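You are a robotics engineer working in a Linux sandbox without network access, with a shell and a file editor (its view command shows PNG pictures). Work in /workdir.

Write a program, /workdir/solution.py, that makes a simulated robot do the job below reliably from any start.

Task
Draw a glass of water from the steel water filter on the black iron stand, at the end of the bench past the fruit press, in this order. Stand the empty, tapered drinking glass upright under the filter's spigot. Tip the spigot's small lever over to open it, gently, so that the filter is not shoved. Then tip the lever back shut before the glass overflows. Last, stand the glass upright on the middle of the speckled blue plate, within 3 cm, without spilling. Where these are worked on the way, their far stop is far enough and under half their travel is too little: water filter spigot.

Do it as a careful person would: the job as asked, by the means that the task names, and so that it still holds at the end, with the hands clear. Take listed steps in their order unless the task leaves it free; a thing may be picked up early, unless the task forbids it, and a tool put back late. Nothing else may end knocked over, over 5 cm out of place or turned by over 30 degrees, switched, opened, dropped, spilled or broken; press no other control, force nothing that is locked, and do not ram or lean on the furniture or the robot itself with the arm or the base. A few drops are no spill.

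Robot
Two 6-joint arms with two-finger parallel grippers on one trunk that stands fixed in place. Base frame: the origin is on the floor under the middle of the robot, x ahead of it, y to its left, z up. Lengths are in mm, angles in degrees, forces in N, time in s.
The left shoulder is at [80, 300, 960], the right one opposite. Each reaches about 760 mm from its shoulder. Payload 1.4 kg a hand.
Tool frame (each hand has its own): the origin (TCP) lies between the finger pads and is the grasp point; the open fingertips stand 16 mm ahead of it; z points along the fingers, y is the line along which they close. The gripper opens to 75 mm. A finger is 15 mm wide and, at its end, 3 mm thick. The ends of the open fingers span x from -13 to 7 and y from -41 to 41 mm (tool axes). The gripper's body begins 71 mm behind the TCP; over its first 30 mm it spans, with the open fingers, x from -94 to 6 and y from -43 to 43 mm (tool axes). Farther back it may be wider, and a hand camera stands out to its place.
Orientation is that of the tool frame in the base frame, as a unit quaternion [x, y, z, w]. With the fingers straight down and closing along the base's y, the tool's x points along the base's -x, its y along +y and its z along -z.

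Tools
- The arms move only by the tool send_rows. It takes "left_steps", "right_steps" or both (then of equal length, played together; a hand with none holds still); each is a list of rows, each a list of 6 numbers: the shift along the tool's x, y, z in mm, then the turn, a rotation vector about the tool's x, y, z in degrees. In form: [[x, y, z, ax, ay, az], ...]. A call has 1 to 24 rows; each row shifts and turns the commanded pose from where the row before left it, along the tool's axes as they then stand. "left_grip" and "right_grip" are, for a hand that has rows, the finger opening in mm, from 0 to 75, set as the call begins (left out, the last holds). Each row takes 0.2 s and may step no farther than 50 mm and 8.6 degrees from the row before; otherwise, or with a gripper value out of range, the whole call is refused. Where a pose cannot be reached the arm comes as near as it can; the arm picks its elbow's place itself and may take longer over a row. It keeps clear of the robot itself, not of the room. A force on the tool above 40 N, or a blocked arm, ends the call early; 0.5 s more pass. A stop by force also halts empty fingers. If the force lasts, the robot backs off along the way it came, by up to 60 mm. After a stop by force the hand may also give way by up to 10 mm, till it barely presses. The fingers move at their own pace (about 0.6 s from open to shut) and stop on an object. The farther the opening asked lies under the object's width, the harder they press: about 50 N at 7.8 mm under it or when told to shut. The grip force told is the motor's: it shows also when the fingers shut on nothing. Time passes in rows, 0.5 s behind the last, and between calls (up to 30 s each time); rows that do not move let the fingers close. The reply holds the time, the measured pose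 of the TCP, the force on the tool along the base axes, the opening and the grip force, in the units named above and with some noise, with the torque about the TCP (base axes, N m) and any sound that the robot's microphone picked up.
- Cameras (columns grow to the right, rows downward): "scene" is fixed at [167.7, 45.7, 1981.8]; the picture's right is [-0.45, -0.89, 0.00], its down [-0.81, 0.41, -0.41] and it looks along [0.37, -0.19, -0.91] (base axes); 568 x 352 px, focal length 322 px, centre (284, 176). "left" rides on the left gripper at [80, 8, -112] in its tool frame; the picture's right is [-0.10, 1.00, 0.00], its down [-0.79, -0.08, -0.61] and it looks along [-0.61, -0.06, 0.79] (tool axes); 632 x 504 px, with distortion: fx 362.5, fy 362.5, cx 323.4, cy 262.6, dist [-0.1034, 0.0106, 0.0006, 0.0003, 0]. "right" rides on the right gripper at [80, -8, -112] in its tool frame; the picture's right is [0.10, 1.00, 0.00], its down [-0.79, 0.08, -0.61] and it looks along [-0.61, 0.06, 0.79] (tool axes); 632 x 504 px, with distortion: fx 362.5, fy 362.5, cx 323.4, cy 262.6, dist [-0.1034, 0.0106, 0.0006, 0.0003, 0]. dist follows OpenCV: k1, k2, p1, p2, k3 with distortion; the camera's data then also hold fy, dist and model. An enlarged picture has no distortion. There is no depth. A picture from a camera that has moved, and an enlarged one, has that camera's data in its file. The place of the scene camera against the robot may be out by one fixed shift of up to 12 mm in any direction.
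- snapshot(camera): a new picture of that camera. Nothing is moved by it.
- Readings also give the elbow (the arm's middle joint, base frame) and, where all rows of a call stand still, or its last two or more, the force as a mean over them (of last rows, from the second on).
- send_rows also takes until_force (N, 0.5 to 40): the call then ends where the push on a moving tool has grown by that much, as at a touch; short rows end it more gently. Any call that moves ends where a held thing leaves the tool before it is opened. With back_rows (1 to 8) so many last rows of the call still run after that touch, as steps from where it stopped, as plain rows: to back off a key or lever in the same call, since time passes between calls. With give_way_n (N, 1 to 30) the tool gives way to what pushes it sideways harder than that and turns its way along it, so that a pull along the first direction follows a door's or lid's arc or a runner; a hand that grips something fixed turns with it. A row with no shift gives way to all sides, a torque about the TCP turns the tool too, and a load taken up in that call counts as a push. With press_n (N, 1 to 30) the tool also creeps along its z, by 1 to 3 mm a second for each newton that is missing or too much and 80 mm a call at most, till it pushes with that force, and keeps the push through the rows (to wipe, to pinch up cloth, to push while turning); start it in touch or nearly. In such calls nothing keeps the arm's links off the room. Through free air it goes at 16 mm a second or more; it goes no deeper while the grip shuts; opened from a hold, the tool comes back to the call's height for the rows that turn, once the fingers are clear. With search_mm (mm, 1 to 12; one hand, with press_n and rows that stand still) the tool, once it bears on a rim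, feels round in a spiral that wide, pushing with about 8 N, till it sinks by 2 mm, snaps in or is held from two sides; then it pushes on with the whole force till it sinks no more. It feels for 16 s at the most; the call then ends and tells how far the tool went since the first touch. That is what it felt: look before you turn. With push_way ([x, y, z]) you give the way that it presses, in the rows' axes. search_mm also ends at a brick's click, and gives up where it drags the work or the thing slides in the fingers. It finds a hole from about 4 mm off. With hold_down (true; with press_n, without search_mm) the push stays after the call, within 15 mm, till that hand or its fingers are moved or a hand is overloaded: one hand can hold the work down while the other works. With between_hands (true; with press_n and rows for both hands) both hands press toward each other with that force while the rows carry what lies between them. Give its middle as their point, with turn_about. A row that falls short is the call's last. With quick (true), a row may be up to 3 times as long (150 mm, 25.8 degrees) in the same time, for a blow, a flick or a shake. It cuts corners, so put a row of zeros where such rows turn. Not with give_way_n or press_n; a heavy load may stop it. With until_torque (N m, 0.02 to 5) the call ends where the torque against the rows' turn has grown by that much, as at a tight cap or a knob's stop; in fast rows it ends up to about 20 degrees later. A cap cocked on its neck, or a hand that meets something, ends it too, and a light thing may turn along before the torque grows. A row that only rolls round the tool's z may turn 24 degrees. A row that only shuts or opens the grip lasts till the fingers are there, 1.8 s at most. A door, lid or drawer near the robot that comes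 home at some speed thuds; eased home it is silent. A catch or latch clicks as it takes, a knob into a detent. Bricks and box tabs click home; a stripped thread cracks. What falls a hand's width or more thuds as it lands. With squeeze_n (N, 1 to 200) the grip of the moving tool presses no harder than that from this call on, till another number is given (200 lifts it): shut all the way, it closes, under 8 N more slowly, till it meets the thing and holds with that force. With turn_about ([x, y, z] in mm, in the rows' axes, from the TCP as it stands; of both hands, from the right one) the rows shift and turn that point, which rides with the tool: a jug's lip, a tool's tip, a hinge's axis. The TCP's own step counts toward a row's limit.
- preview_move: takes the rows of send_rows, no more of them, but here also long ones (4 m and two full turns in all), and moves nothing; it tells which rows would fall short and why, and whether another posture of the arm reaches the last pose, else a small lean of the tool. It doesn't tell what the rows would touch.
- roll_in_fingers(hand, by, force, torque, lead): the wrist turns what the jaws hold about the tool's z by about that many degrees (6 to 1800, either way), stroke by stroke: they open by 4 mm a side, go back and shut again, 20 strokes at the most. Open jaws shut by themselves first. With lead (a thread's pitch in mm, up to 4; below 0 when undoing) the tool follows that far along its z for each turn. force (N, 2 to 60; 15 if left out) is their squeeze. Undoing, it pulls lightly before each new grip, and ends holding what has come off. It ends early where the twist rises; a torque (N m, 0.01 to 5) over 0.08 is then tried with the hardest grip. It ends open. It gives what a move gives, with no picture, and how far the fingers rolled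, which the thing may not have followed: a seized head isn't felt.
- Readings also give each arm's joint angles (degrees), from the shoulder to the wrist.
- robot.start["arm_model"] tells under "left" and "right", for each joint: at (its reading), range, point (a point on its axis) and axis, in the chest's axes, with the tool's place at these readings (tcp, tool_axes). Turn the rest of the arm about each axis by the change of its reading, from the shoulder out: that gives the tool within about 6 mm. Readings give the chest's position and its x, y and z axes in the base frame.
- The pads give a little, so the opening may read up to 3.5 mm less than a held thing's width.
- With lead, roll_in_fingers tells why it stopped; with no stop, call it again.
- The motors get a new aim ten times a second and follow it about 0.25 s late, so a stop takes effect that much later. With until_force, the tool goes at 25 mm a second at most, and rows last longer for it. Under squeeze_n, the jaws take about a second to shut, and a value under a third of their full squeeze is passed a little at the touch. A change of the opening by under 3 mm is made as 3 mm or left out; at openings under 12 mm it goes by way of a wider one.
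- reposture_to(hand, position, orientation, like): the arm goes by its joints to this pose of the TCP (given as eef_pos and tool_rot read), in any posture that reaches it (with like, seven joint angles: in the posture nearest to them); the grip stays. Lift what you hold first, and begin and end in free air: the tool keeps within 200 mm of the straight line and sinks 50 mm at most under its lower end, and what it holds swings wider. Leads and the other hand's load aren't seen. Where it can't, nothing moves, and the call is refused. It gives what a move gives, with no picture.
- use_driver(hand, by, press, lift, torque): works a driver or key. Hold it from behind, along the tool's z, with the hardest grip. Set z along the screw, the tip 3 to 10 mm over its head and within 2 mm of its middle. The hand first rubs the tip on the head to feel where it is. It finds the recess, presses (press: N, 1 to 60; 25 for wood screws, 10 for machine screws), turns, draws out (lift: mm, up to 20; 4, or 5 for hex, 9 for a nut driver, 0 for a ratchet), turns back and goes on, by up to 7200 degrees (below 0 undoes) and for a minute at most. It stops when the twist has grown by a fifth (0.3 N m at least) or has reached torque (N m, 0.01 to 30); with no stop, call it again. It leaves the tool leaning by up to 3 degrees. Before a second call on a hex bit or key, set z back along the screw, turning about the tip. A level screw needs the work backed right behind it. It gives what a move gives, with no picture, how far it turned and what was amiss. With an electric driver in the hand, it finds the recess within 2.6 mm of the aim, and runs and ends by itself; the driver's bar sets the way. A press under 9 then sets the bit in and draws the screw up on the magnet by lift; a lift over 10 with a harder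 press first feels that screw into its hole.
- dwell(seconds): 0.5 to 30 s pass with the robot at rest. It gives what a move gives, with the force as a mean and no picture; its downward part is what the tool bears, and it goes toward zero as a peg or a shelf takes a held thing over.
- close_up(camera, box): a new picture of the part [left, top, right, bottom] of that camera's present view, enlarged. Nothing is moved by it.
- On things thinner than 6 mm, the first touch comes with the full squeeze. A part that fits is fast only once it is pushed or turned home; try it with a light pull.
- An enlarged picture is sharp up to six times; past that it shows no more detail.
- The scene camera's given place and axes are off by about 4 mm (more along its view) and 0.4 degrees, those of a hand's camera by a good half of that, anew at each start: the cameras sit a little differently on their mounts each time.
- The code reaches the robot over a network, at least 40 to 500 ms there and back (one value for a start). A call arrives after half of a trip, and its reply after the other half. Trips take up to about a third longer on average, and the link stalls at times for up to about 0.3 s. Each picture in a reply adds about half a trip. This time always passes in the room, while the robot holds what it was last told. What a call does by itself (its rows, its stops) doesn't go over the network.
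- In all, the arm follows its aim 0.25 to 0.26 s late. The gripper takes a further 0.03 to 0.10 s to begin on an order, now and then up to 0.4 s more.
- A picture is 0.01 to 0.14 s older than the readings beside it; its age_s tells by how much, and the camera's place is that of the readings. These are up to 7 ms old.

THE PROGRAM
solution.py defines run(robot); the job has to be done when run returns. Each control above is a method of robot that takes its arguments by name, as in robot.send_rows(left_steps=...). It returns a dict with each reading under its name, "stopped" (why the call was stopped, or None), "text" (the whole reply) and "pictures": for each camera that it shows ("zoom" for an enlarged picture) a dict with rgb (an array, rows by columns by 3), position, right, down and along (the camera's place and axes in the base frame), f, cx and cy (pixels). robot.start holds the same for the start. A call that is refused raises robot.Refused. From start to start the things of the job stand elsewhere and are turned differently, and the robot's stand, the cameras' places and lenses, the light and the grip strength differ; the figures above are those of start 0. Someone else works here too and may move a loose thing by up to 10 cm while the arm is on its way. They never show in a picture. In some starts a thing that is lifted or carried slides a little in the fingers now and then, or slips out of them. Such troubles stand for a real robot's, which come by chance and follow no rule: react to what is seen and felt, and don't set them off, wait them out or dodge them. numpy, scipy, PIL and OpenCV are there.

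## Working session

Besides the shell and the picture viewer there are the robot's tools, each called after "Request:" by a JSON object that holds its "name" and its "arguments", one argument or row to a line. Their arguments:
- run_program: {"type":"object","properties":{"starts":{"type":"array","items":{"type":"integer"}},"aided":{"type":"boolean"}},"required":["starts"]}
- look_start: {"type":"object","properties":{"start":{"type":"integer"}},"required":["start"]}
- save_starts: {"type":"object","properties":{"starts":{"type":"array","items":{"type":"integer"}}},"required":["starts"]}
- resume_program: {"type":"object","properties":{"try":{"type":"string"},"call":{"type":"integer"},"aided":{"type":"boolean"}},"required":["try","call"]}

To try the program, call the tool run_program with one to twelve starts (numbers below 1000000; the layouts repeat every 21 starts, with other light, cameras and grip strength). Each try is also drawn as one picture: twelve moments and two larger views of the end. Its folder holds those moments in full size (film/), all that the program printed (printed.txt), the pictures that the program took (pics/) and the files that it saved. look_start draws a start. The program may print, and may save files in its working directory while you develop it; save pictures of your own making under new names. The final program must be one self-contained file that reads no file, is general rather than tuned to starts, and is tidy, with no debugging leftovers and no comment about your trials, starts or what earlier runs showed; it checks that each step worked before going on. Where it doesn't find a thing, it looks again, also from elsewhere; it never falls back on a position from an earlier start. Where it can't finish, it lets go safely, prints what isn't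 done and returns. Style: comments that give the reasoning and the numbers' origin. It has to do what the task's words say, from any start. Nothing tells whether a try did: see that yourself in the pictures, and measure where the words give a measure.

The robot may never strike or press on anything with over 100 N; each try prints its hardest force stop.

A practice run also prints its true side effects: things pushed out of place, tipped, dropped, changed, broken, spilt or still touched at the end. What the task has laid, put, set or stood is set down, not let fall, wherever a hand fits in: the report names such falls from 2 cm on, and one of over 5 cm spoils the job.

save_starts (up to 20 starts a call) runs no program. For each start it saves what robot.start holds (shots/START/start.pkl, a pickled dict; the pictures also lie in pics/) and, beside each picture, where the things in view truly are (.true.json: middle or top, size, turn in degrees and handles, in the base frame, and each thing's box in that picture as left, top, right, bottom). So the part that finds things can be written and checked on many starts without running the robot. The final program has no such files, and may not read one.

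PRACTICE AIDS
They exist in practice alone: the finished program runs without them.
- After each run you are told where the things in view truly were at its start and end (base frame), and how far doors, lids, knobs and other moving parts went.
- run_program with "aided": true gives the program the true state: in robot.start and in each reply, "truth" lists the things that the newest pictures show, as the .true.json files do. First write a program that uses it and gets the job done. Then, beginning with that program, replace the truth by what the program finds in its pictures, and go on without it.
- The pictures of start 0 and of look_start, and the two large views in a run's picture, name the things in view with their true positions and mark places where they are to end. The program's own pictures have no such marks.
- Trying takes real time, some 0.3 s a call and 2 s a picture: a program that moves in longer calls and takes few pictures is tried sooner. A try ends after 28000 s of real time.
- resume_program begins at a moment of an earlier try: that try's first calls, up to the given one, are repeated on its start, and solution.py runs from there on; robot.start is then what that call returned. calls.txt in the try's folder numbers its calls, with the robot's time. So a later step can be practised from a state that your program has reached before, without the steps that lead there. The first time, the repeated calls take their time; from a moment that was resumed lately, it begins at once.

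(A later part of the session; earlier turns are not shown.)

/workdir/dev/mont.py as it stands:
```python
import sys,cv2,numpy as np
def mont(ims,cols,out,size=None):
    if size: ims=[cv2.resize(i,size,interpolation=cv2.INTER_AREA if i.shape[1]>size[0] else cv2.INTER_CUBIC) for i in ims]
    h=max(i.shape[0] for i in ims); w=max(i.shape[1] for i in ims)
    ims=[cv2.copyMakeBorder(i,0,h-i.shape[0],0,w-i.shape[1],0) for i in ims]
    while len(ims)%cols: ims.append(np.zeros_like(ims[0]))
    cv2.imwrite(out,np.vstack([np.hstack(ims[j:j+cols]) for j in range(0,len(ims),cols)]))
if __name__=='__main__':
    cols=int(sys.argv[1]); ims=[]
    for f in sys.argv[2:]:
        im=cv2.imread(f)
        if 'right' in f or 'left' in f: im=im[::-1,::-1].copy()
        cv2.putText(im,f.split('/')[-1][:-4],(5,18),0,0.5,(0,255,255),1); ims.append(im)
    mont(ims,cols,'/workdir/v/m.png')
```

```bash
cd /workdir && cat src/60_job.py
```

```text
# ---------------------------------------------------------------- the job

class Job:
    """The right hand does the work; the left one only watches the water."""

    # The part of a bench of usual height that the arms can reach: its middle, and half its depth and width.
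    BENCH, BENCH_HALF = np.array([560.0, 0.0, 900.0, 0, 0, 0]), (240, 600)
    CLEAR = 190.0   # height over the bench at which a hand passes over glass, jars and mugs

    # The glass is taken from the side, a little over its middle, where the 75 mm jaws have 5 mm to spare
    # on each side. At this pitch the camera under the hand clears the bench, and the gripper's top the spigot.
    GRASP, PITCH = 66.0, 25.0
    LOW, HIGH = 16.0, 34.0  # carrying heights: just clear of the bench, and clear of the plate's rim
    LANE = 135.0            # this far in front of the spigot, the glass passes the press and the stand's legs

    # The lever snaps to the nearer end of its 50 degrees, so a turn of 35 is enough either way. The arm
    # reaches no steeper pitch out there, and at a lower one the camera would come near the glass.
    SHUT_PITCH, OPEN_PITCH = -24.0, 11.0
    # The TCP from the pivot, for level fingers: their lower edge is 7 mm under it, and so clears the block by 9.
    PINCH = np.array([-3.0, 0.0, 16.0])

    FLOW = 25.0      # ml/s of the open spigot
    PORTION = 220.0  # ml: four fifths of the glass's depth, which leaves 2 cm for carrying
    # Seconds' worth of full flow that run until the lever has been let go, and while it is turned back.
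    OPENING, SHUTTING = 1.6, 1.4

    def __init__(self, robot):
        self.overhead, self.hand, self.watcher = Overhead(robot), Arm(robot, "right"), Arm(robot, "left")
        self.bench = self.BENCH.copy()
        self.plate = self.spigot = self.glass = None
        self.hold = None       # while the glass is held: its foot and its axis, in tool axes
        self.facing = False    # whether the open hand stands right in front of the glass
        self.post = None       # the pose to which the watcher returns
        self.running = False   # whether the spigot may be open
        self.drawn = False     # whether the water has been drawn
        self.undone = ["stand the glass under the spigot", "draw the water", "stand the glass on the plate"]

    def do(self):
        self.hand.calibrate()
        self.survey()
        self.persist(self.fill_glass)
        self.persist(self.stand_on_plate)

    def persist(self, step):
        """Do a step; after a mishap, get clear and begin it again with a new look at things."""
        for tries_left in range(4, -1, -1):
            try:
                return step()
            except Trouble as trouble:
                print("Trouble:", trouble)
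                self.get_clear()
                if not tries_left:
                    raise

    def get_clear(self):
        """Shut the spigot, put the glass down and draw both hands back, as far as each can be done."""
        for step in (self.shut_spigot, self.put_down, self.let_go, self.dismiss_watcher):
            try:
                step()
            except Trouble as trouble:
                print("Trouble in getting clear:", trouble)

    # ------------------------------------------------------------ finding things

    def survey(self):
        """First guesses, while the resting arms hide nothing. The plate's size tells the bench's height."""
        self.plate = next(self.overhead.seek(PLATE, self.bench, self.BENCH_HALF), None)
        if self.plate is not None:
            self.bench[2] = self.plate[2]
        self.spigot = next(self.overhead.seek(SPIGOT, self.anywhere(SPIGOT), self.BENCH_HALF), None)
        self.glass = next(self.overhead.seek(GLASS, self.bench, self.BENCH_HALF), None)

    def anywhere(self, shape):
        """The state of a thing that stands in the middle of the bench."""
        return np.r_[self.bench[:2], self.bench[2] + SPIGOT.HEIGHT, 0, 0, 0, SPIGOT.SHUT] if shape is SPIGOT else self.bench

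    def hints(self, shape, last=None):
        """Places at which to look for a thing: where it last was, then what the scene camera and the hand see.

        The hand goes to three lookouts, and so uncovers other parts of the scene camera's view too.
        """
        hand = self.hand
        if last is not None:
            yield last
        yield from self.overhead.seek(shape, self.anywhere(shape), self.BENCH_HALF)
        for yaw in (-20, 15, 50):
            self.lift_hand()
            hand.swing(np.r_[(hand.pivots[0] + 330 * level(yaw))[:2], self.bench[2] + self.CLEAR], attitude(yaw, 50))
            state = hand.seek(shape, self.anywhere(shape), self.BENCH_HALF)
            if state is not None:
                yield state
            yield from self.overhead.seek(shape, self.anywhere(shape), self.BENCH_HALF)

    def lift_hand(self):
        """Bring the right hand above the things on the bench, before it goes any way across."""
        self.facing = False
        if self.hand.place[2] < self.bench[2] + self.CLEAR - 60:
            self.hand.rise(self.bench[2] + self.CLEAR - 10)

    def find_spigot(self):
        """Measure the spigot with the empty hand: it cannot be seen well through the glass."""
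        hand = self.hand
        for guess in self.hints(SPIGOT, self.spigot):
            yaw = hand.radial(guess)
            pose = guess[:3] - 115 * level(yaw) + 25 * UP, attitude(yaw, self.PITCH)
            if hand.solve(*pose) is None:
                continue
            self.lift_hand()
            hand.swing(*pose)
            # The first look allows for a wrist that is 6 degrees off; the second has the spigot in its middle.
            state = hand.sight_standing(SPIGOT, guess, 60)
            state = None if state is None else hand.sight_standing(SPIGOT, state, 12)
            if state is not None:
                self.spigot, self.bench[2] = state, state[2] - SPIGOT.HEIGHT
                return
        raise Trouble("the spigot is not to be seen")

    def beside(self, place, yaw, back, height, pitch):
        """The pose that faces a place along a heading."""
        return place[:3] + height * UP - back * level(yaw), attitude(yaw, pitch)

    def approach(self, glass):
        """The heading along which to take the glass.

        Straight out is best, but a near glass is taken aslant, so that the elbow does not go behind the robot.
        """
        radial = self.hand.radial(glass)
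        for yaw in radial - np.arange(0, 51, 10):
            postures = [self.hand.solve(*self.beside(glass, yaw, back, self.GRASP, self.PITCH)) for back in (65, 0)]
            if all(angles is not None and angles[1] > -22 for angles in postures):
                break
        return yaw

    def overlook(self, guess):
        """Look for the glass from above its rim, where a glass that has been moved is not in the way."""
        hand = self.hand
        for _ in range(3):
            guess = np.r_[guess[:2], self.bench[2:]]
            yaw = max(self.approach(guess), hand.radial(guess) - 35)
            poses = [self.beside(guess, yaw, *view) for view in ((110, 150, 52), (170, 140, 36))]
            poses = [pose for pose in poses if hand.solve(*pose) is not None]
            if not poses:
                break
            self.lift_hand()
            hand.swing(*poses[0])
            state = hand.seek(GLASS, guess, (120, 120))
            if state is None or apart(state, guess) < 40:
                return state
            guess = state
        return None

    def find_glass(self):
        state = self.hand.sight_standing(GLASS, self.glass, 25) if self.facing else None
        if state is None:
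            state = next(filter(lambda seen: seen is not None, map(self.overlook, self.hints(GLASS, self.glass))), None)
        if state is None:
            raise Trouble("no standing glass is to be seen")
        self.glass = state

    def find_plate(self):
        self.plate = next(self.hints(PLATE), None)
        if self.plate is None:
            raise Trouble("the plate is not to be seen")

    # ------------------------------------------------------------ handling the glass

    def pick(self):
        """Close in on the glass in steps, measuring it anew after each, and grip it."""
        hand, yaw = self.hand, self.approach(self.glass)
        # 65 mm off the fingertips are in front of the glass, and 34 mm off they have 1 cm of room. They
        # stop short of its axis, which keeps the gripper's top farther from the spigot.
        for back, stride, tolerance in ((65, 25, 5), (34, 10, 2.5), (4, 10, 2.5)):
            hand.reach(*self.beside(self.glass, yaw, back, self.GRASP, self.PITCH), stride, tolerance)
            self.facing = True
            state = hand.sight_standing(GLASS, self.glass, 15)
            if state is None:
                raise Trouble("the glass is no longer where the hand was going")
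            self.glass = state
        hand.grip(0, squeeze=45)
        self.hold = hand.axes.T @ (self.glass[:3] - hand.place), hand.axes.T @ UP
        self.check_hold()

    def held(self):
        """The state of the glass in the hand."""
        foot, axis = self.hold
        lean = np.degrees(np.cross(UP, self.hand.axes @ axis))
        return np.r_[self.hand.place + self.hand.axes @ foot, lean]

    def check_hold(self):
        """See that the glass is in the fingers, and take note of how it sits there: it may have slid."""
        hand = self.hand
        self.glass = self.held()
        # It is 57 mm wide at its foot and 71 at its rim, and the pads give by up to 3.5.
        if not 53 < hand.opening < 73:
            self.hold = None
            raise Trouble("the glass is not in the fingers")
        state = hand.sight(GLASS, self.glass, 20)
        if state is not None:
            self.hold = hand.axes.T @ (state[:3] - hand.place), hand.axes.T @ turn(state[3:6]) @ UP
            self.glass = state

    def holding(self, foot, yaw=None):
        """The pose that holds the glass upright with its foot at this place, and the fingers along `yaw`."""
        hand = self.hand
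        axes = turn(-self.held()[3:]) @ hand.axes
        if yaw is not None:
            axes = turn((yaw - heading(axes[:, 2])) * UP) @ axes
        return foot - axes @ self.hold[0], axes

    def carry(self, place, height, yaw=None, stride=18, tolerance=4):
        """Bring the glass to a height over the bench at this place, in stages, checking the hold after each.

        At 18 mm a row, eased, the water's surface tilts by about a degree.
        """
        start, goal = self.held()[:3], np.r_[place[:2], self.bench[2] + height]
        first = heading(self.hand.axes[:, 2])
        stages = max(int(np.ceil(apart(start, goal) / 170)), 1)
        for share in np.arange(1, stages + 1) / stages:
            pose = self.holding(start + (goal - start) * share, None if yaw is None else first + (yaw - first) * share)
            self.hand.reach(*pose, stride, tolerance if share == 1 else 7)
            self.check_hold()

    def set_down(self, place, height=0.0):
        """Lower the glass onto a top at this height over the bench, and let it go.

        Friction swamps the force readings, so it goes by place: it ends once the foot is down at the top,
        or else has stayed behind a command that lies well under it.
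        """
        self.carry(place, height + 7, stride=6, tolerance=3)
        top = np.r_[place[:2], self.bench[2] + height]
        for depth in (3, 7, 11):
            self.hand.move(*self.holding(top - depth * UP), stride=4, free=False)
            if self.held()[2] < top[2] + 1.5:
                break
        self.glass, self.hold = self.held(), None
        self.let_go()

    def put_down(self):
        """Stand a glass that is still held on whatever is under it."""
        if self.hold is not None:
            self.check_hold()
            on_plate = self.plate is not None and apart(self.glass, self.plate) < PLATE.RADIUS + GLASS.FOOT
            self.set_down(*((self.plate, PLATE.WELL) if on_plate else (self.glass, 0.0)))

    def let_go(self):
        """Open the hand and draw it straight back, until the fingertips are 3 cm from a glass that was in it."""
        hand, self.hold = self.hand, None
        hand.grip(75)
        if hand.axes[2, 2] > -0.7:  # a steeper hand is above everything
            hand.move(hand.place - 75 * level(heading(hand.axes[:, 2])), stride=12)

    # ------------------------------------------------------------ under the spigot

    def spot(self):
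        """The place on the bench for the glass: 7 mm in front of the nozzle, to keep the gripper from the filter."""
        return self.spigot[:3] - 10 * level(self.spigot[5]) - SPIGOT.HEIGHT * UP

    def fill_glass(self):
        if not self.drawn:
            self.find_spigot()
            self.find_glass()
            if apart(self.glass, self.spot()) > 12:
                self.stand_under_spigot()
            self.draw_water()

    def stand_under_spigot(self):
        self.pick()
        front, yaw, spot = level(self.spigot[5]), self.hand.radial(self.spigot), self.spot()
        lane = spot - self.LANE * level(yaw)
        near_plate = self.plate is not None and min(apart(self.plate, self.glass), apart(self.plate, lane)) < 170
        height = self.HIGH if near_plate else self.LOW
        self.carry(self.glass, height, stride=8)
        # A glass that stands farther out than the lane is drawn back to it first.
        beyond = (self.glass[:3] - lane) @ front
        if beyond > 15:
            self.carry(self.glass[:3] - beyond * front, height)
        self.carry(lane, height, yaw)
        self.carry(spot, self.LOW, yaw, stride=12)
        self.set_down(spot)

    def post_watcher(self):
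        """Put the left hand where it sees the glass from the side, past the press and under the right arm.

        Gives the glass's state as that hand sees it.
        """
        watcher = self.watcher
        watcher.rise(self.bench[2] + self.CLEAR)
        self.post = self.post or (watcher.place, watcher.axes)
        for yaw in self.spigot[5] + np.array([-58, -66]):
            place, axes = self.beside(self.spot(), yaw, 560, self.CLEAR, 35)
            watcher.swing(place, axes)
            watcher.move(place - 55 * UP)
            # A wrist that is 6 degrees off puts things 8 cm off at this range.
            state = watcher.sight_standing(GLASS, self.glass, 90)
            state = None if state is None else watcher.sight_standing(GLASS, state, 20)
            if state is not None:
                return state
            watcher.move(place)
        raise Trouble("the left hand does not see the glass under the spigot")

    def dismiss_watcher(self):
        if self.post is not None:
            self.watcher.rise(self.bench[2] + self.CLEAR)
            self.watcher.swing(*self.post)
            self.post = None

    # ------------------------------------------------------------ the lever

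    def at_lever(self, pitch, back=0.0, up=0.0):
        """The pose that pinches the lever by its sides. All pitches lie on one circle around its pivot."""
        frame = turn(self.spigot[5] * UP)
        place = self.spigot[:3] + frame @ (turn([0, pitch, 0]) @ self.PINCH + [-back, 0, up])
        return place, frame @ attitude(0, pitch)

    def sight_lever(self, pitch, back):
        """Measure the spigot, and the lever's lean, from this far in front of it."""
        self.hand.reach(*self.at_lever(pitch, back, 3), 10, 3)
        state = self.hand.sight_standing(SPIGOT, self.spigot, 15)
        if state is None:
            raise Trouble("the spigot is no longer where the hand was going")
        self.spigot = state

    def pinch(self, pitch):
        """Grip the 12 mm lever hard. Shut fingers have passed over it; at 24 mm they are on the block."""
        for _ in range(3):
            self.hand.grip(0)
            if 9 < self.hand.opening < 15:
                return
            self.spigot[2] += 4 if self.hand.opening > 12 else -4
            self.hand.move(*self.at_lever(pitch), stride=5, grip=34)
        raise Trouble("the fingers do not get hold of the lever")

    def tip(self, start, end):
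        """Turn the pinched lever about its pivot, and let it snap home. Tells whether it clicked.

        A push that is hard enough to tip the lever can slide the whole filter on its stand; a twist cannot.
        """
        clicks = self.hand.clicks
        self.hand.trace(lambda t: self.at_lever(start + (end - start) * t), abs(end - start) / 7, free=False)
        self.hand.grip(26)
        return self.hand.clicks > clicks

    def draw_water(self):
        hand = self.hand
        watched = self.post_watcher()
        self.find_glass()
        self.facing = False
        hand.move(*self.at_lever(0, 100, 5), stride=25, grip=34)
        self.sight_lever(-12, 55)
        self.sight_lever(self.SHUT_PITCH, 28)
        # The rim is 32 mm in radius inside, and the nozzle 6.
        if apart(self.glass, self.spot()) > 15:
            raise Trouble("the glass does not stand under the nozzle")
        self.undone = self.undone[-2:]
        hand.reach(*self.at_lever(self.SHUT_PITCH), 5, 2)
        self.pinch(self.SHUT_PITCH)
        again = self.watcher.sight(GLASS, watched, 20)
        if again is None or apart(again, watched) > 15:
            raise Trouble("the glass has been moved from under the spigot")
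        gauge = Gauge(self.watcher, watched)

        self.running = self.drawn = True
        opened = self.tip(self.SHUT_PITCH, self.OPEN_PITCH)
        began = hand.time - self.OPENING
        self.pinch(self.OPEN_PITCH)
        self.let_run(gauge, began)
        self.tip(self.OPEN_PITCH, self.SHUT_PITCH)
        self.shut_spigot()

        water = gauge.read()
        print(f"The glass holds about {water:.0f} ml.")
        if not opened and not water:
            self.drawn = False
            raise Trouble("the spigot did not open")
        if water > self.PORTION * 2 / 3:
            self.undone = self.undone[-1:]
        self.dismiss_watcher()
        hand.move(*self.at_lever(0, 100, 5), stride=25, grip=75)
        hand.move(*self.beside(self.glass, self.approach(self.glass), 85, self.GRASP + 10, self.PITCH), stride=25)
        self.facing = True

    def let_run(self, gauge, began):
        """Wait until the water that runs while the lever is shut will just complete the portion.

        It reckons on from the last good reading, so a gauge that shows nothing leaves it to the clock.
        """
        hand, (when, water), flow = self.hand, (began, 0.0), self.FLOW
        while True:
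            asked, reading = hand.time, gauge.read()
            hand.pause(0.5)  # pictures come without the time
            # A reading that has hardly risen is not the water's surface.
            if reading > water + 0.3 * self.FLOW * (asked - when):
                when, water = asked + 0.3 * (hand.time - 0.5 - asked), reading
                flow = max(self.FLOW, water / (when - began))
            left = when + (self.PORTION - water) / flow - self.SHUTTING - hand.time
            if left < hand.time - asked:
                time.sleep(max(left, 0))
                return

    def shut_spigot(self):
        """See from the lever's lean that the spigot is shut, and work it again while it is not."""
        for _ in range(3):
            if not self.running:
                return
            self.hand.move(*self.at_lever(-15, 40, 3), stride=20, grip=34)
            self.spigot[6] = 0.0
            self.sight_lever(-15, 40)
            self.running = self.spigot[6] > SPIGOT.SHUT + 10
            if self.running:
                self.hand.reach(*self.at_lever(self.OPEN_PITCH), 15, 3)
                self.pinch(self.OPEN_PITCH)
                self.tip(self.OPEN_PITCH, self.SHUT_PITCH)
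        if self.running:
            raise Trouble("the spigot does not shut")

    # ------------------------------------------------------------ onto the plate

    def sight_plate(self, slack):
        """Measure the plate with the right hand's camera, around the glass in front of it."""
        state = self.hand.sight(PLATE, self.plate, slack, GLASS.points(self.glass))
        if state is not None:
            self.plate = np.r_[state[:3], 0, 0, 0]
        return state is not None

    def follow_plate(self):
        """Ask the scene camera where the plate now lies; if the arm hides it, the last place stands."""
        state = next(self.overhead.seek(PLATE, self.plate, (120, 120)), self.plate)
        self.plate = np.r_[state[:2], self.bench[2:]]

    def stand_on_plate(self):
        hand = self.hand
        self.find_plate()
        self.find_glass()
        self.pick()
        on_plate = apart(self.glass, self.plate) < 260
        self.carry(self.glass, self.HIGH if on_plate else self.LOW, stride=6)
        if apart(self.glass, self.spot()) < self.LANE - 15:
            self.carry(self.spot() - self.LANE * level(hand.radial(self.spigot)), self.LOW, stride=12)
        # Stay low for as long as a plate that is moved by 10 cm cannot come in the way.
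        way = apart(self.glass, self.plate)
        if way > 300:
            place = self.plate[:3] + (self.glass - self.plate)[:3] * 260 / way
            self.carry(place, self.LOW, hand.radial(place))
        self.carry(self.glass, self.HIGH, stride=8)
        for _ in range(4):
            self.follow_plate()
            yaw = hand.radial(self.plate)
            # From 7 cm short of the middle, the camera sees two thirds of the rim.
            self.carry(self.plate[:3] - 70 * level(yaw), self.HIGH, yaw)
            if self.sight_plate(45):
                break
        else:
            raise Trouble("the hand does not see the plate")
        self.bench[2] = self.plate[2]
        self.carry(self.plate[:3] - 30 * level(yaw), self.HIGH, stride=10)
        if not self.sight_plate(15):
            raise Trouble("the plate is no longer where the hand was going")
        self.set_down(self.plate[:3] - 6 * level(yaw), PLATE.WELL)

        hand.move(*self.beside(self.glass, yaw, 120, 100, self.PITCH), stride=15)
        self.find_glass()
        if not self.sight_plate(25):
            raise Trouble("the plate is not seen around the glass")
        print(f"The glass stands {apart(self.glass, self.plate):.0f} mm from the plate's middle.")
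        # The task allows 30 mm; the rest is kept for the error of this measure.
        if apart(self.glass, self.plate) > 20:
            raise Trouble("the glass is too far from the plate's middle")
        self.undone = self.undone[:-1]


def run(robot):
    job = Job(robot)
    try:
        job.do()
    except Trouble:
        pass  # persist() has told what went wrong, and has got the hands clear
    if job.undone:
        print("Not done:", "; ".join(job.undone) + ".")
```

```bash
cd /workdir && cat dev/logger.py dev/fits.py dev/hx.py && ls runs/018_start5 runs/018_start5/film && cat runs/018_start5/printed.txt && cut -c1-190 runs/018_start5/fits.txt | head -170
```

```text
import pickle, traceback, time as _time
np.set_printoptions(precision=1,suppress=True,linewidth=200)
class Logged:
    def __init__(s,r): s._r=r; s.start=r.start; s.Refused=r.Refused; s.log=[('start',r.start)]; s.fits=[]; s.lines=[]; s.views={}
    def __getattr__(s,n):
        f=getattr(s._r,n)
        def g(**k):
            o=f(**k); s.log.append((n,dict(o,call=n,args=k)))
            if 'time' in o:
                ex=[x[:170] for x in o['text'].split('\n') if not x.startswith(('left_','right_','time','chest','right joints','left joints'))]
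                side='left' if 'left_steps' in k else 'right'
                tr=''
                t=true(o,'drinking glass')
                if t: tr+=f" glass {t['centre'][:2]} {t['foot_top_z'][0]} {t['tilt']}"
                t=true(o,'water filter spigot')
                if t: tr+=f" lever {t['now']} {t['pivot'][:2]}"
                fn=[f.name for f in traceback.extract_stack() if f.name not in ('g','follow','trace','run','do','persist','<module>','_run_code','_run_module_as_main','run_path','_run_module_code')]
                s.lines.append(f"[{len(s.log)-1}] {o['time']} {'>'.join(fn[-3:])} {side[0]} {o[side+'_eef_pos']} w {o[side+'_grip_width']}{tr} {ex or ''}")
            return o
        return g
def true(l,name):
    t=[t for t in l.get('truth',[]) if t['name']==name]
    return t[0] if t else None
_run=run; _measure=Shape.measure; _look=Camera.look
def look(self,*a,**k):
    v=_look(self,*a,**k); _R.views[len(_R.log)-1]=(self.name,v); return v
Camera.look=look
def measure(shape,view,guess,slack,spread):
    st,q=_measure(shape,view,guess,slack,spread); l=_R.log[-1][1]; n=type(shape).__name__; tr=''
    t=true(l,{'Glass':'drinking glass','Plate':'dinner plate','Spigot':'water filter spigot'}.get(n,''))
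    if t:
        p=np.array(t['pivot']) if n=='Spigot' else np.r_[t['centre'][:2],t['foot_top_z'][0]]
        tr=f"true {p} {t.get('tilt',t.get('now'))} err {st[:3]-p}"
    _R.lines.append(f"  [{len(_R.log)-1}] {l['args'].get('camera')} {n} {st} q {q:.2f} {tr}")
    _R.fits.append((len(_R.log)-1,n,st,q))
    return st,q
Shape.measure=measure
_read=Gauge.read
def read(self):
    v=_read(self); _R.lines.append(f"  [{len(_R.log)-1}] gauge {v:.0f}"); return v
Gauge.read=read
def run(robot):
    global _R
    _R=Logged(robot)
    try: _run(_R)
    finally:
        open("fits.txt","w").write("\n".join(_R.lines)+"\n"); pickle.dump(_R.fits,open('fits.pkl','wb'))
        pickle.dump({i:(n,dict({k:x for k,x in v.__dict__.items() if k!='cues'},rgb=v.rgb.astype('uint8'),clear=v.clear.astype('uint8'))) for i,(n,v) in _R.views.items()},open('views.pkl','wb'))
        pickle.dump([(t,{k:x for k,x in l.items() if k!='pictures' or t=='start'}) for t,l in _R.log],open('log.pkl','wb'))
from hx import *
run=sys.argv[1]; cols=int(sys.argv[2]); sel=[int(a) for a in sys.argv[3:]]
log,vs=views(run); fits=pickle.load(open(f'/workdir/runs/{run}/fits.pkl','rb')); ims=[]
for v in vs:
    if sel and v.i not in sel: continue
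    im=np.clip(v.rgb[:,:,::-1]*1.3,0,255).astype('uint8'); im[v.clear<0.5,2]=np.minimum(im[v.clear<0.5,2],225)+30; tx=str(v.i)
    for i,n,st,q in fits:
        if i==v.i and st is not None: drawn(v,globals()[n](),st,im); tx+=f' {n} {q:.2f}'
    if v.cam!='scene': im=im[::-1,::-1].copy()
    cv2.putText(im,tx,(5,22),0,0.7,(0,255,255),2); ims.append(cv2.resize(im,None,fx=0.75,fy=0.75,interpolation=cv2.INTER_AREA))
mont(ims,cols,'/workdir/v/m.png')
import glob,pickle,json,sys
exec(''.join(open(f).read() for f in sorted(glob.glob('/workdir/src/[1-6]*.py'))))
from mont import mont
np.set_printoptions(precision=1,suppress=True,linewidth=200)
def load(i): return pickle.load(open(f'/workdir/shots/{i}/start.pkl','rb'))
def truth(i): return {t['name']:t for t in json.load(open(f'/workdir/shots/{i}/pics/000_scene.true.json'))['things']}
class Fake:
    def __init__(s,start): s.start=start
def true(l,name): return [t for t in l.get('truth',[]) if t['name']==name][0]
def views(run):
    log=pickle.load(open(f'/workdir/runs/{run}/log.pkl','rb')); out=[]
    for i,(n,d) in pickle.load(open(f'/workdir/runs/{run}/views.pkl','rb')).items():
        v=View.__new__(View); v.__dict__.update(d); v.rgb=v.rgb.astype('float32'); v.clear=v.clear.astype('float32'); v.cues={}
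        v.i=i; v.cam=n; v.truth=log[i][1].get('truth'); out.append(v)
    return log,out
def drawn(v,g,st,im=None,col=(0,255,0),n=100):
    im=v.rgb[:,:,::-1].astype('uint8').copy() if im is None else im
    w,n=g.outline(v,st,n)
    for u,d in zip(v.project(w@g.points(st)),n):
        cv2.line(im,tuple(np.round(u).astype(int).tolist()),tuple(np.round(u+5*d).astype(int).tolist()),col,1)
    return im
runs/018_start5:
calls.txt
film
film.png
fits.pkl
fits.txt
log.pkl
pics
printed.txt
solution.py
views.pkl

runs/018_start5/film:
00_0s.png
01_2s.png
02_15s.png
03_32s.png
04_51s.png
05_69s.png
06_79s.png
07_97s.png
08_113s.png
09_137s.png
10_147s.png
11_164s.png
The glass holds about 226 ml.
The glass stands 3 mm from the plate's middle.
  [2] scene Plate [607.3  35.4 897.7   0.4  -0.1   0. ] q 1.00 true [608.  39. 910.] 0 err [ -0.7  -3.6 -12.3]
  [4] scene Spigot [ 690.7 -462.1 1090.3   -0.2   -0.2   -0.3  -26. ] q 0.99 true [ 695. -450. 1106.] -0.0 err [ -4.3 -12.1 -15.7]
[6] 5.5 lift_hand>rise>move r [308.8, -302.0, 1077.1] w 74.9 glass [559.0, -404.0] 910.0 0 lever -0.0 [695.0, -450.0] 
[7] 8.9 fill_glass>find_spigot>swing r [578.1, -432.7, 1117.6] w 74.9 glass [559.0, -404.0] 910.0 0 lever -0.0 [695.0, -450.0] 
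  [8] right Spigot [ 699.5 -451.9 1143.7   -1.2   -5.6    2.   -18.9] q 0.91 true [ 695. -450. 1106.] -0.0 err [ 4.5 -1.9 37.7]
  [9] right Spigot [ 684.  -448.6 1112.1    0.1   -0.3    1.7  -19.8] q 0.92 true [ 695. -450. 1106.] -0.0 err [-11.    1.4   6.1]
[10] 12.3 find_glass>overlook>swing r [468.3, -395.5, 1074.5] w 74.9 glass [559.0, -404.0] 910.0 0 lever -0.0 [695.0, -450.0] 
  [12] right Glass [ 534.8 -400.1  914.1   -0.3    0.7    0. ] q 0.97 true [ 559. -404.  910.] 0 err [-24.2   3.9   4.1]
[13] 15.4 pick>reach>move r [487.9, -390.6, 1004.7] w 74.9 glass [559.0, -404.0] 910.0 0 lever -0.0 [695.0, -450.0] 
  [14] right Glass [ 541.2 -400.9  914.5   -0.2   -0.5    0. ] q 0.90 true [ 559. -404.  910.] 0 err [-17.8   3.1   4.5]
[15] 17.9 pick>reach>move r [517.9, -394.8, 996.9] w 74.9 glass [559.0, -404.0] 910.0 0 lever -0.0 [695.0, -450.0] 
[16] 19.0 pick>reach>move r [520.1, -397.4, 999.7] w 74.9 glass [559.0, -404.0] 910.0 0 lever -0.0 [695.0, -450.0] 
  [17] right Glass [ 539.7 -403.   912.6   -0.2   -0.1    0. ] q 0.89 true [ 559. -404.  910.] 0 err [-19.3   1.    2.6]
[18] 21.3 pick>reach>move r [547.2, -405.5, 1002.6] w 74.9 glass [559.0, -404.0] 910.0 0 lever -0.0 [695.0, -450.0] 
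[19] 22.5 pick>reach>move r [551.0, -404.0, 998.4] w 74.9 glass [559.0, -404.0] 910.0 0 lever -0.0 [695.0, -450.0] 
[20] 23.5 pick>reach>move r [548.2, -407.8, 999.2] w 74.9 glass [559.0, -404.0] 910.0 0 lever -0.0 [695.0, -450.0] 
[21] 24.6 pick>reach>move r [548.6, -403.9, 999.3] w 74.9 glass [559.0, -404.0] 910.0 0 lever -0.0 [695.0, -450.0] 
  [22] right Glass [ 537.5 -400.1  913.2    0.3    0.7    0. ] q 0.91 true [ 559. -404.  910.] 0 err [-21.5   3.9   3.2]
[23] 26.5 stand_under_spigot>pick>grip r [548.6, -403.6, 999.6] w 64.4 glass [559.0, -404.0] 910.0 1 lever -0.0 [695.0, -450.0] 
  [24] right Glass [ 540.3 -400.9  916.1    0.5   -0.3    0. ] q 0.92 true [ 559. -404.  910.] 1 err [-18.7   3.1   6.1]
[25] 28.4 carry>reach>move r [545.0, -402.0, 1001.0] w 64.4 glass [554.0, -403.0] 909.0 2 lever -0.0 [695.0, -450.0] 
[26] 29.7 carry>reach>move r [545.8, -402.0, 1006.1] w 64.4 glass [555.0, -403.0] 914.0 2 lever -0.0 [695.0, -450.0] 
[27] 30.7 carry>reach>move r [548.6, -403.4, 1012.7] w 64.4 glass [558.0, -403.0] 922.0 1 lever -0.0 [695.0, -450.0] 
  [28] right Glass [ 540.  -400.8  929.2    0.6    0.2   -0. ] q 0.89 true [ 558. -403.  922.] 1 err [-18.    2.2   7.2]
[29] 32.4 carry>reach>move r [551.2, -419.1, 1020.6] w 64.1 glass [562.0, -418.0] 930.0 1 lever -0.0 [695.0, -450.0] 
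[30] 33.5 carry>reach>move r [549.0, -420.3, 1009.5] w 64.1 glass [559.0, -419.0] 919.0 1 lever -0.0 [695.0, -450.0] 
[31] 34.6 carry>reach>move r [550.1, -420.1, 1011.9] w 64.1 glass [560.0, -419.0] 921.0 1 lever -0.0 [695.0, -450.0] 
  [32] right Glass [ 541.3 -417.9  928.6   -0.4    0.3    0. ] q 0.94 true [ 560. -419.  921.] 1 err [-18.7   1.1   7.6]
[33] 39.7 carry>reach>move r [682.3, -451.2, 1019.1] w 64.1 glass [693.0, -450.0] 927.0 0 lever -0.0 [695.0, -450.0] 
[34] 40.7 carry>reach>move r [681.9, -451.5, 1015.2] w 64.1 glass [693.0, -450.0] 924.0 1 lever -0.0 [695.0, -450.0] 
  [35] right Glass [ 673.7 -448.8  932.     0.3   -0.2    0. ] q 0.97 true [ 693. -450.  924.] 1 err [-19.3   1.2   8. ]
[36] 42.6 carry>reach>move r [681.2, -450.6, 1003.2] w 64.1 glass [691.0, -451.0] 912.0 1 lever -0.0 [695.0, -450.0] 
  [37] right Glass [ 672.4 -448.4  919.5   -0.3    0.2    0. ] q 0.99 true [ 691. -451.  912.] 1 err [-18.6   2.6   7.5]
[38] 44.7 stand_under_spigot>set_down>move r [682.2, -452.8, 1000.6] w 64.1 glass [693.0, -451.0] 910.0 0 lever -0.0 [695.0, -450.0] 
[39] 45.7 stand_under_spigot>set_down>move r [683.8, -452.3, 1001.2] w 64.1 glass [694.0, -451.0] 910.0 1 lever -0.0 [695.0, -450.0] 
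[40] 46.8 stand_under_spigot>set_down>move r [684.0, -453.8, 1000.9] w 64.1 glass [695.0, -452.0] 910.0 1 lever -0.0 [695.0, -450.0] 
[41] 47.9 set_down>let_go>grip r [686.2, -453.4, 1004.6] w 74.9 glass [697.0, -452.0] 910.0 0 lever -0.0 [695.0, -450.0] 
[42] 50.5 set_down>let_go>move r [620.6, -439.4, 1018.7] w 74.9 glass [697.0, -452.0] 910.0 0 lever -0.0 [695.0, -450.0] 
[43] 53.6 post_watcher>rise>move l [305.4, 297.8, 1106.0] w 74.9 glass [697.0, -452.0] 910.0 0 lever -0.0 [695.0, -450.0] 
[44] 57.5 draw_water>post_watcher>swing l [363.7, 16.5, 1098.8] w 74.9 glass [697.0, -452.0] 910.0 0 lever -0.0 [695.0, -450.0] 
[45] 58.7 draw_water>post_watcher>move l [363.3, 16.2, 1049.8] w 74.9 glass [697.0, -452.0] 910.0 0 lever -0.0 [695.0, -450.0] 
  [46] left Glass [ 707.1 -499.4  948.4   -1.2   -0.     0. ] q 0.74 true [ 697. -452.  910.] 0 err [ 10.1 -47.4  38.4]
  [47] left Glass [ 706.8 -490.7  934.8   -0.5    0.5    0. ] q 0.75 true [ 697. -452.  910.] 0 err [  9.8 -38.7  24.8]
  [48] right Glass [ 679.  -450.3  917.4   -0.5   -0.6    0. ] q 0.96 true [ 697. -452.  910.] 0 err [-18.    1.7   7.4]
[49] 63.3 fill_glass>draw_water>move r [585.3, -453.6, 1156.4] w 34.6 glass [697.0, -452.0] 910.0 0 lever -0.0 [695.0, -450.0] 
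[50] 65.4 sight_lever>reach>move r [616.3, -449.6, 1157.4] w 34.6 glass [697.0, -452.0] 910.0 0 lever -0.0 [695.0, -450.0] 
[51] 66.5 sight_lever>reach>move r [619.9, -450.9, 1154.3] w 34.6 glass [697.0, -452.0] 910.0 0 lever -0.0 [695.0, -450.0] 
  [52] right Spigot [ 679.8 -441.5 1110.    -0.4    0.9    1.7  -26.4] q 0.88 true [ 695. -450. 1106.] -0.0 err [-15.2   8.5   4. ]
[53] 68.6 sight_lever>reach>move r [635.1, -441.2, 1149.2] w 34.6 glass [697.0, -452.0] 910.0 0 lever -0.0 [695.0, -450.0] 
[54] 69.6 sight_lever>reach>move r [637.2, -441.6, 1154.5] w 34.6 glass [697.0, -452.0] 910.0 0 lever -0.0 [695.0, -450.0] 
[55] 70.7 sight_lever>reach>move r [637.7, -443.0, 1151.7] w 34.6 glass [697.0, -452.0] 910.0 0 lever -0.0 [695.0, -450.0] 
  [56] right Spigot [ 678.7 -444.6 1114.4   -0.4   -0.3    1.6  -26.4] q 1.00 true [ 695. -450. 1106.] -0.0 err [-16.3   5.4   8.4]
[57] 73.8 draw_water>reach>move r [662.1, -442.8, 1148.2] w 34.6 glass [697.0, -452.0] 910.0 0 lever -0.0 [695.0, -450.0] 
[58] 74.8 draw_water>pinch>grip r [662.9, -442.5, 1147.4] w 11.5 glass [697.0, -452.0] 910.0 0 lever 0.0 [695.0, -450.0] 
  [59] left Glass [ 709.9 -488.9  933.6   -0.1    0.1    0. ] q 0.86 true [ 697. -452.  910.] 0 err [ 12.9 -36.9  23.6]
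[61] 78.0 fill_glass>draw_water>tip r [686.0, -446.7, 1150.3] w 11.5 glass [697.0, -452.0] 910.0 0 lever 35.5 [696.0, -451.0] 
[62] 79.0 draw_water>tip>grip r [686.4, -447.2, 1150.8] w 25.6 glass [697.0, -452.0] 910.0 0 lever 50.0 [696.0, -451.0] ['heard: click']
[63] 80.1 draw_water>pinch>grip r [686.4, -446.9, 1150.7] w 11.9 glass [697.0, -452.0] 910.0 0 lever 50.0 [696.0, -451.0] 
  [64] gauge 69
[65] 81.5 draw_water>let_run>pause r [686.4, -446.9, 1150.7] w 11.9 glass [697.0, -452.0] 910.0 0 lever 50.0 [696.0, -451.0] 
  [66] gauge 104
[67] 82.9 draw_water>let_run>pause r [686.4, -446.9, 1150.7] w 11.9 glass [697.0, -452.0] 910.0 0 lever 50.0 [696.0, -451.0] 
  [68] gauge 141
[69] 84.3 draw_water>let_run>pause r [686.4, -446.9, 1150.7] w 11.9 glass [697.0, -452.0] 910.0 0 lever 50.0 [696.0, -451.0] 
[70] 87.2 fill_glass>draw_water>tip r [663.7, -444.3, 1147.5] w 11.5 glass [697.0, -452.0] 910.0 0 lever 15.6 [696.0, -451.0] 
[71] 88.2 draw_water>tip>grip r [663.7, -445.4, 1146.9] w 25.6 glass [697.0, -452.0] 910.0 0 lever 0.0 [696.0, -451.0] ['heard: click']
[72] 89.7 draw_water>shut_spigot>move r [631.0, -446.2, 1146.4] w 33.8 glass [697.0, -452.0] 910.0 0 lever 0.0 [696.0, -451.0] 
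[73] 90.8 sight_lever>reach>move r [629.6, -445.0, 1150.3] w 33.8 glass [697.0, -452.0] 910.0 0 lever 0.0 [696.0, -451.0] 
  [74] right Spigot [ 679.9 -445.8 1114.6    0.3    0.1    1.7  -26.1] q 0.87 true [ 696. -451. 1106.] 0.0 err [-16.1   5.2   8.6]
  [75] gauge 226
[76] 93.2 dismiss_watcher>rise>move l [361.9, 16.1, 1107.9] w 74.9 glass [697.0, -452.0] 910.0 0 lever 0.0 [696.0, -451.0] 
[77] 97.0 draw_water>dismiss_watcher>swing l [308.9, 292.6, 1107.4] w 74.9 glass [697.0, -452.0] 910.0 0 lever 0.0 [696.0, -451.0] 
[78] 98.5 fill_glass>draw_water>move r [579.5, -450.1, 1161.7] w 74.9 glass [697.0, -452.0] 910.0 0 lever 0.0 [696.0, -451.0] 
[79] 101.2 fill_glass>draw_water>move r [604.7, -434.5, 1013.0] w 74.9 glass [697.0, -452.0] 910.0 0 lever 0.0 [696.0, -451.0] 
  [81] scene Plate [607.3  35.3 897.2   0.2  -0.1   0. ] q 1.00 true [608.  39. 910.] 0 err [ -0.7  -3.7 -12.8]
  [82] right Glass [ 679.4 -446.7  916.2    0.5   -1.     0. ] q 0.99 true [ 697. -452.  910.] 0 err [-17.6   5.3   6.2]
[83] 103.9 pick>reach>move r [623.7, -435.2, 997.7] w 74.9 glass [697.0, -452.0] 910.0 0 lever 0.0 [696.0, -451.0] 
  [84] right Glass [ 676.  -448.5  911.9   -0.    -0.1    0. ] q 0.91 true [ 697. -452.  910.] 0 err [-21.    3.5   1.9]
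[85] 106.4 pick>reach>move r [660.3, -443.9, 1001.2] w 74.9 glass [697.0, -452.0] 910.0 0 lever 0.0 [696.0, -451.0] 
[86] 107.5 pick>reach>move r [656.8, -443.9, 994.2] w 74.9 glass [697.0, -452.0] 910.0 0 lever 0.0 [696.0, -451.0] 
[87] 108.5 pick>reach>move r [655.4, -441.5, 996.7] w 74.9 glass [697.0, -452.0] 910.0 0 lever 0.0 [696.0, -451.0] 
[88] 109.6 pick>reach>move r [655.4, -444.0, 998.9] w 74.9 glass [697.0, -452.0] 910.0 0 lever 0.0 [696.0, -451.0] 
  [89] right Glass [ 675.3 -451.5  913.8   -0.1   -0.3    0. ] q 0.83 true [ 697. -452.  910.] 0 err [-21.7   0.5   3.8]
[90] 112.2 pick>reach>move r [684.8, -453.1, 1013.7] w 74.9 glass [697.0, -452.0] 910.0 0 lever 0.0 [696.0, -451.0] 
[91] 113.2 pick>reach>move r [686.0, -451.4, 1003.7] w 74.9 glass [697.0, -452.0] 910.0 0 lever 0.0 [696.0, -451.0] 
  [92] right Glass [ 674.3 -449.4  911.6   -0.     0.1    0. ] q 0.82 true [ 697. -452.  910.] 0 err [-22.7   2.6   1.6]
[93] 115.2 stand_on_plate>pick>grip r [685.5, -452.7, 1002.1] w 64.8 glass [696.0, -452.0] 910.0 1 lever 0.0 [696.0, -451.0] 
  [94] right Glass [ 674.8 -449.6  912.5    0.6   -0.1    0. ] q 0.84 true [ 696. -452.  910.] 1 err [-21.2   2.4   2.5]
[95] 117.5 carry>reach>move r [681.4, -450.9, 1004.1] w 64.8 glass [691.0, -451.0] 909.0 3 lever 0.0 [696.0, -451.0] 
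[96] 119.2 carry>reach>move r [681.0, -449.7, 1005.1] w 64.8 glass [690.0, -452.0] 909.0 3 lever 0.0 [696.0, -451.0] 
[97] 120.9 carry>reach>move r [682.2, -453.2, 1008.1] w 64.8 glass [692.0, -452.0] 912.0 3 lever 0.0 [696.0, -451.0] 
[98] 122.3 carry>reach>move r [686.1, -452.2, 1012.3] w 64.8 glass [696.0, -454.0] 916.0 1 lever 0.0 [696.0, -451.0] 
[99] 123.6 carry>reach>move r [684.8, -451.0, 1010.8] w 64.8 glass [694.0, -454.0] 914.0 1 lever 0.0 [696.0, -451.0] 
  [100] right Glass [ 673.1 -449.1  921.2    0.1    0.5   -0. ] q 0.82 true [ 694. -454.  914.] 1 err [-20.9   4.9   7.2]
[101] 128.8 carry>reach>move r [549.0, -416.6, 1023.4] w 64.8 glass [559.0, -419.0] 929.0 0 lever 0.0 [696.0, -451.0] 
  [102] right Glass [ 538.5 -414.9  933.7    0.2    0.2    0. ] q 0.78 true [ 559. -419.  929.] 0 err [-20.5   4.1   4.7]
[103] 131.9 carry>reach>move r [562.7, -319.2, 1023.1] w 64.8 glass [574.0, -323.0] 931.0 1 lever 0.0 [696.0, -451.0] 
  [104] right Glass [ 553.4 -318.9  933.3    1.    -0.6    0. ] q 0.82 true [ 574. -323.  931.] 1 err [-20.6   4.1   2.3]
[105] 135.0 carry>reach>move r [579.0, -217.1, 1021.7] w 64.8 glass [592.0, -222.0] 930.0 2 lever 0.0 [696.0, -451.0] 
  [106] right Glass [ 569.6 -219.5  931.4   -0.1   -0.1    0. ] q 0.80 true [ 592. -222.  930.] 2 err [-22.4   2.5   1.4]
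[107] 137.1 carry>reach>move r [580.2, -217.6, 1031.9] w 64.8 glass [592.0, -221.0] 939.0 1 lever 0.0 [696.0, -451.0] 
[108] 138.2 carry>reach>move r [579.2, -217.4, 1040.2] w 64.8 glass [592.0, -222.0] 947.0 1 lever 0.0 [696.0, -451.0] 
  [109] right Glass [ 567.7 -221.7  950.8   -1.     1.2    0. ] q 0.80 true [ 592. -222.  947.] 1 err [-24.3   0.3   3.8]
  [111] scene Plate [607.4  35.4 897.4   0.3  -0.3   0. ] q 1.00 true [608.  39. 910.] 0 err [ -0.6  -3.6 -12.6]
[112] 142.5 carry>reach>move r [563.4, -107.2, 1043.2] w 64.8 glass [578.0, -113.0] 951.0 2 lever 0.0 [696.0, -451.0] 
  [113] right Glass [ 555.7 -111.4  953.7    0.2   -0.8    0. ] q 0.65 true [ 578. -113.  952.] 2 err [-22.3   1.6   1.7]
[114] 145.9 carry>reach>move r [557.4, 5.4, 1037.5] w 64.8 glass [574.0, -1.0] 946.0 2 lever 0.0 [696.0, -451.0] 
  [115] right Glass [555.8   3.4 930.4   1.   -2.7   0. ] q 0.46 true [574.  -1. 946.] 2 err [-18.2   4.4 -15.6]
  [116] right Plate [582.4  41.4 906.5   0.6   1.    0. ] q 0.78 true [608.  39. 910.] 0 err [-25.6   2.4  -3.5]
[117] 148.9 carry>reach>move r [565.3, 33.3, 1029.6] w 64.8 glass [582.0, 27.0] 938.0 2 lever 0.0 [696.0, -451.0] 
  [118] right Glass [567.6  36.8 927.5   1.2  -0.9   0. ] q 0.59 true [582.  27. 938.] 2 err [-14.4   9.8 -10.5]
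  [119] right Plate [582.6  41.  907.    0.6   1.    0. ] q 0.70 true [608.  39. 910.] 0 err [-25.4   2.   -3. ]
[120] 152.5 carry>reach>move r [584.1, 41.7, 1010.1] w 64.4 glass [599.0, 38.0] 919.0 1 lever 0.0 [696.0, -451.0] 
  [121] right Glass [576.2  35.7 920.4   0.6   0.1   0. ] q 0.69 true [599.  38. 919.] 1 err [-22.8  -2.3   1.4]
[122] 154.7 stand_on_plate>set_down>move r [586.2, 46.0, 1006.4] w 64.4 glass [603.0, 39.0] 915.0 2 lever 0.0 [696.0, -451.0] 
[123] 155.7 stand_on_plate>set_down>move r [588.3, 46.8, 1006.6] w 64.4 glass [605.0, 41.0] 914.0 2 lever 0.0 [696.0, -451.0] 
[124] 156.8 stand_on_plate>set_down>move r [588.7, 46.7, 1006.4] w 64.4 glass [605.0, 41.0] 914.0 2 lever 0.0 [696.0, -451.0] 
[125] 157.9 set_down>let_go>grip r [594.8, 50.6, 1021.1] w 74.5 glass [607.0, 41.0] 915.0 0 lever 0.0 [696.0, -451.0] 
[126] 160.3 set_down>let_go>move r [542.9, 20.5, 1063.9] w 74.5 glass [607.0, 41.0] 915.0 0 lever 0.0 [696.0, -451.0] 
[127] 162.6 stand_on_plate>move r [492.8, -12.7, 1042.7] w 74.5 glass [607.0, 41.0] 915.0 0 lever 0.0 [696.0, -451.0] 
  [128] right Glass [578.7  41.3 912.3   0.4   1.7   0. ] q 0.93 true [607.  41. 915.] 0 err [-28.3   0.3  -2.7]
  [129] right Plate [589.   39.2 909.9   0.2  -0.4   0. ] q 0.73 true [608.  39. 910.] 0 err [-19.    0.2  -0.1]
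```

View /workdir/runs/018_start5/film.png

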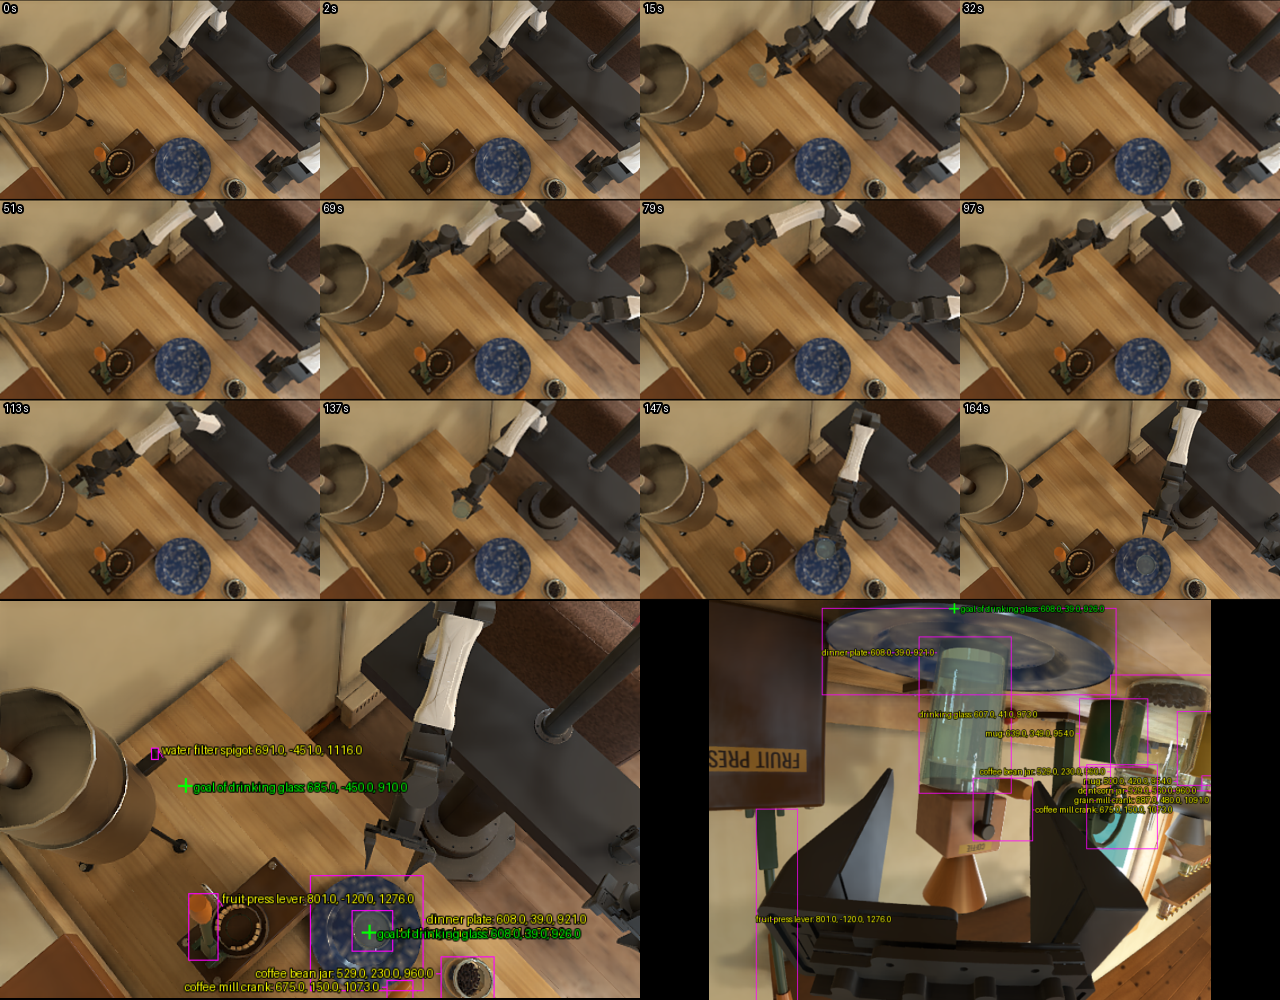

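```bash
cd /workdir/dev && python fits.py 018_start5 4 106 113 115 116 118 119 121 128 129 92 94 100
```

```text
(no output)
```

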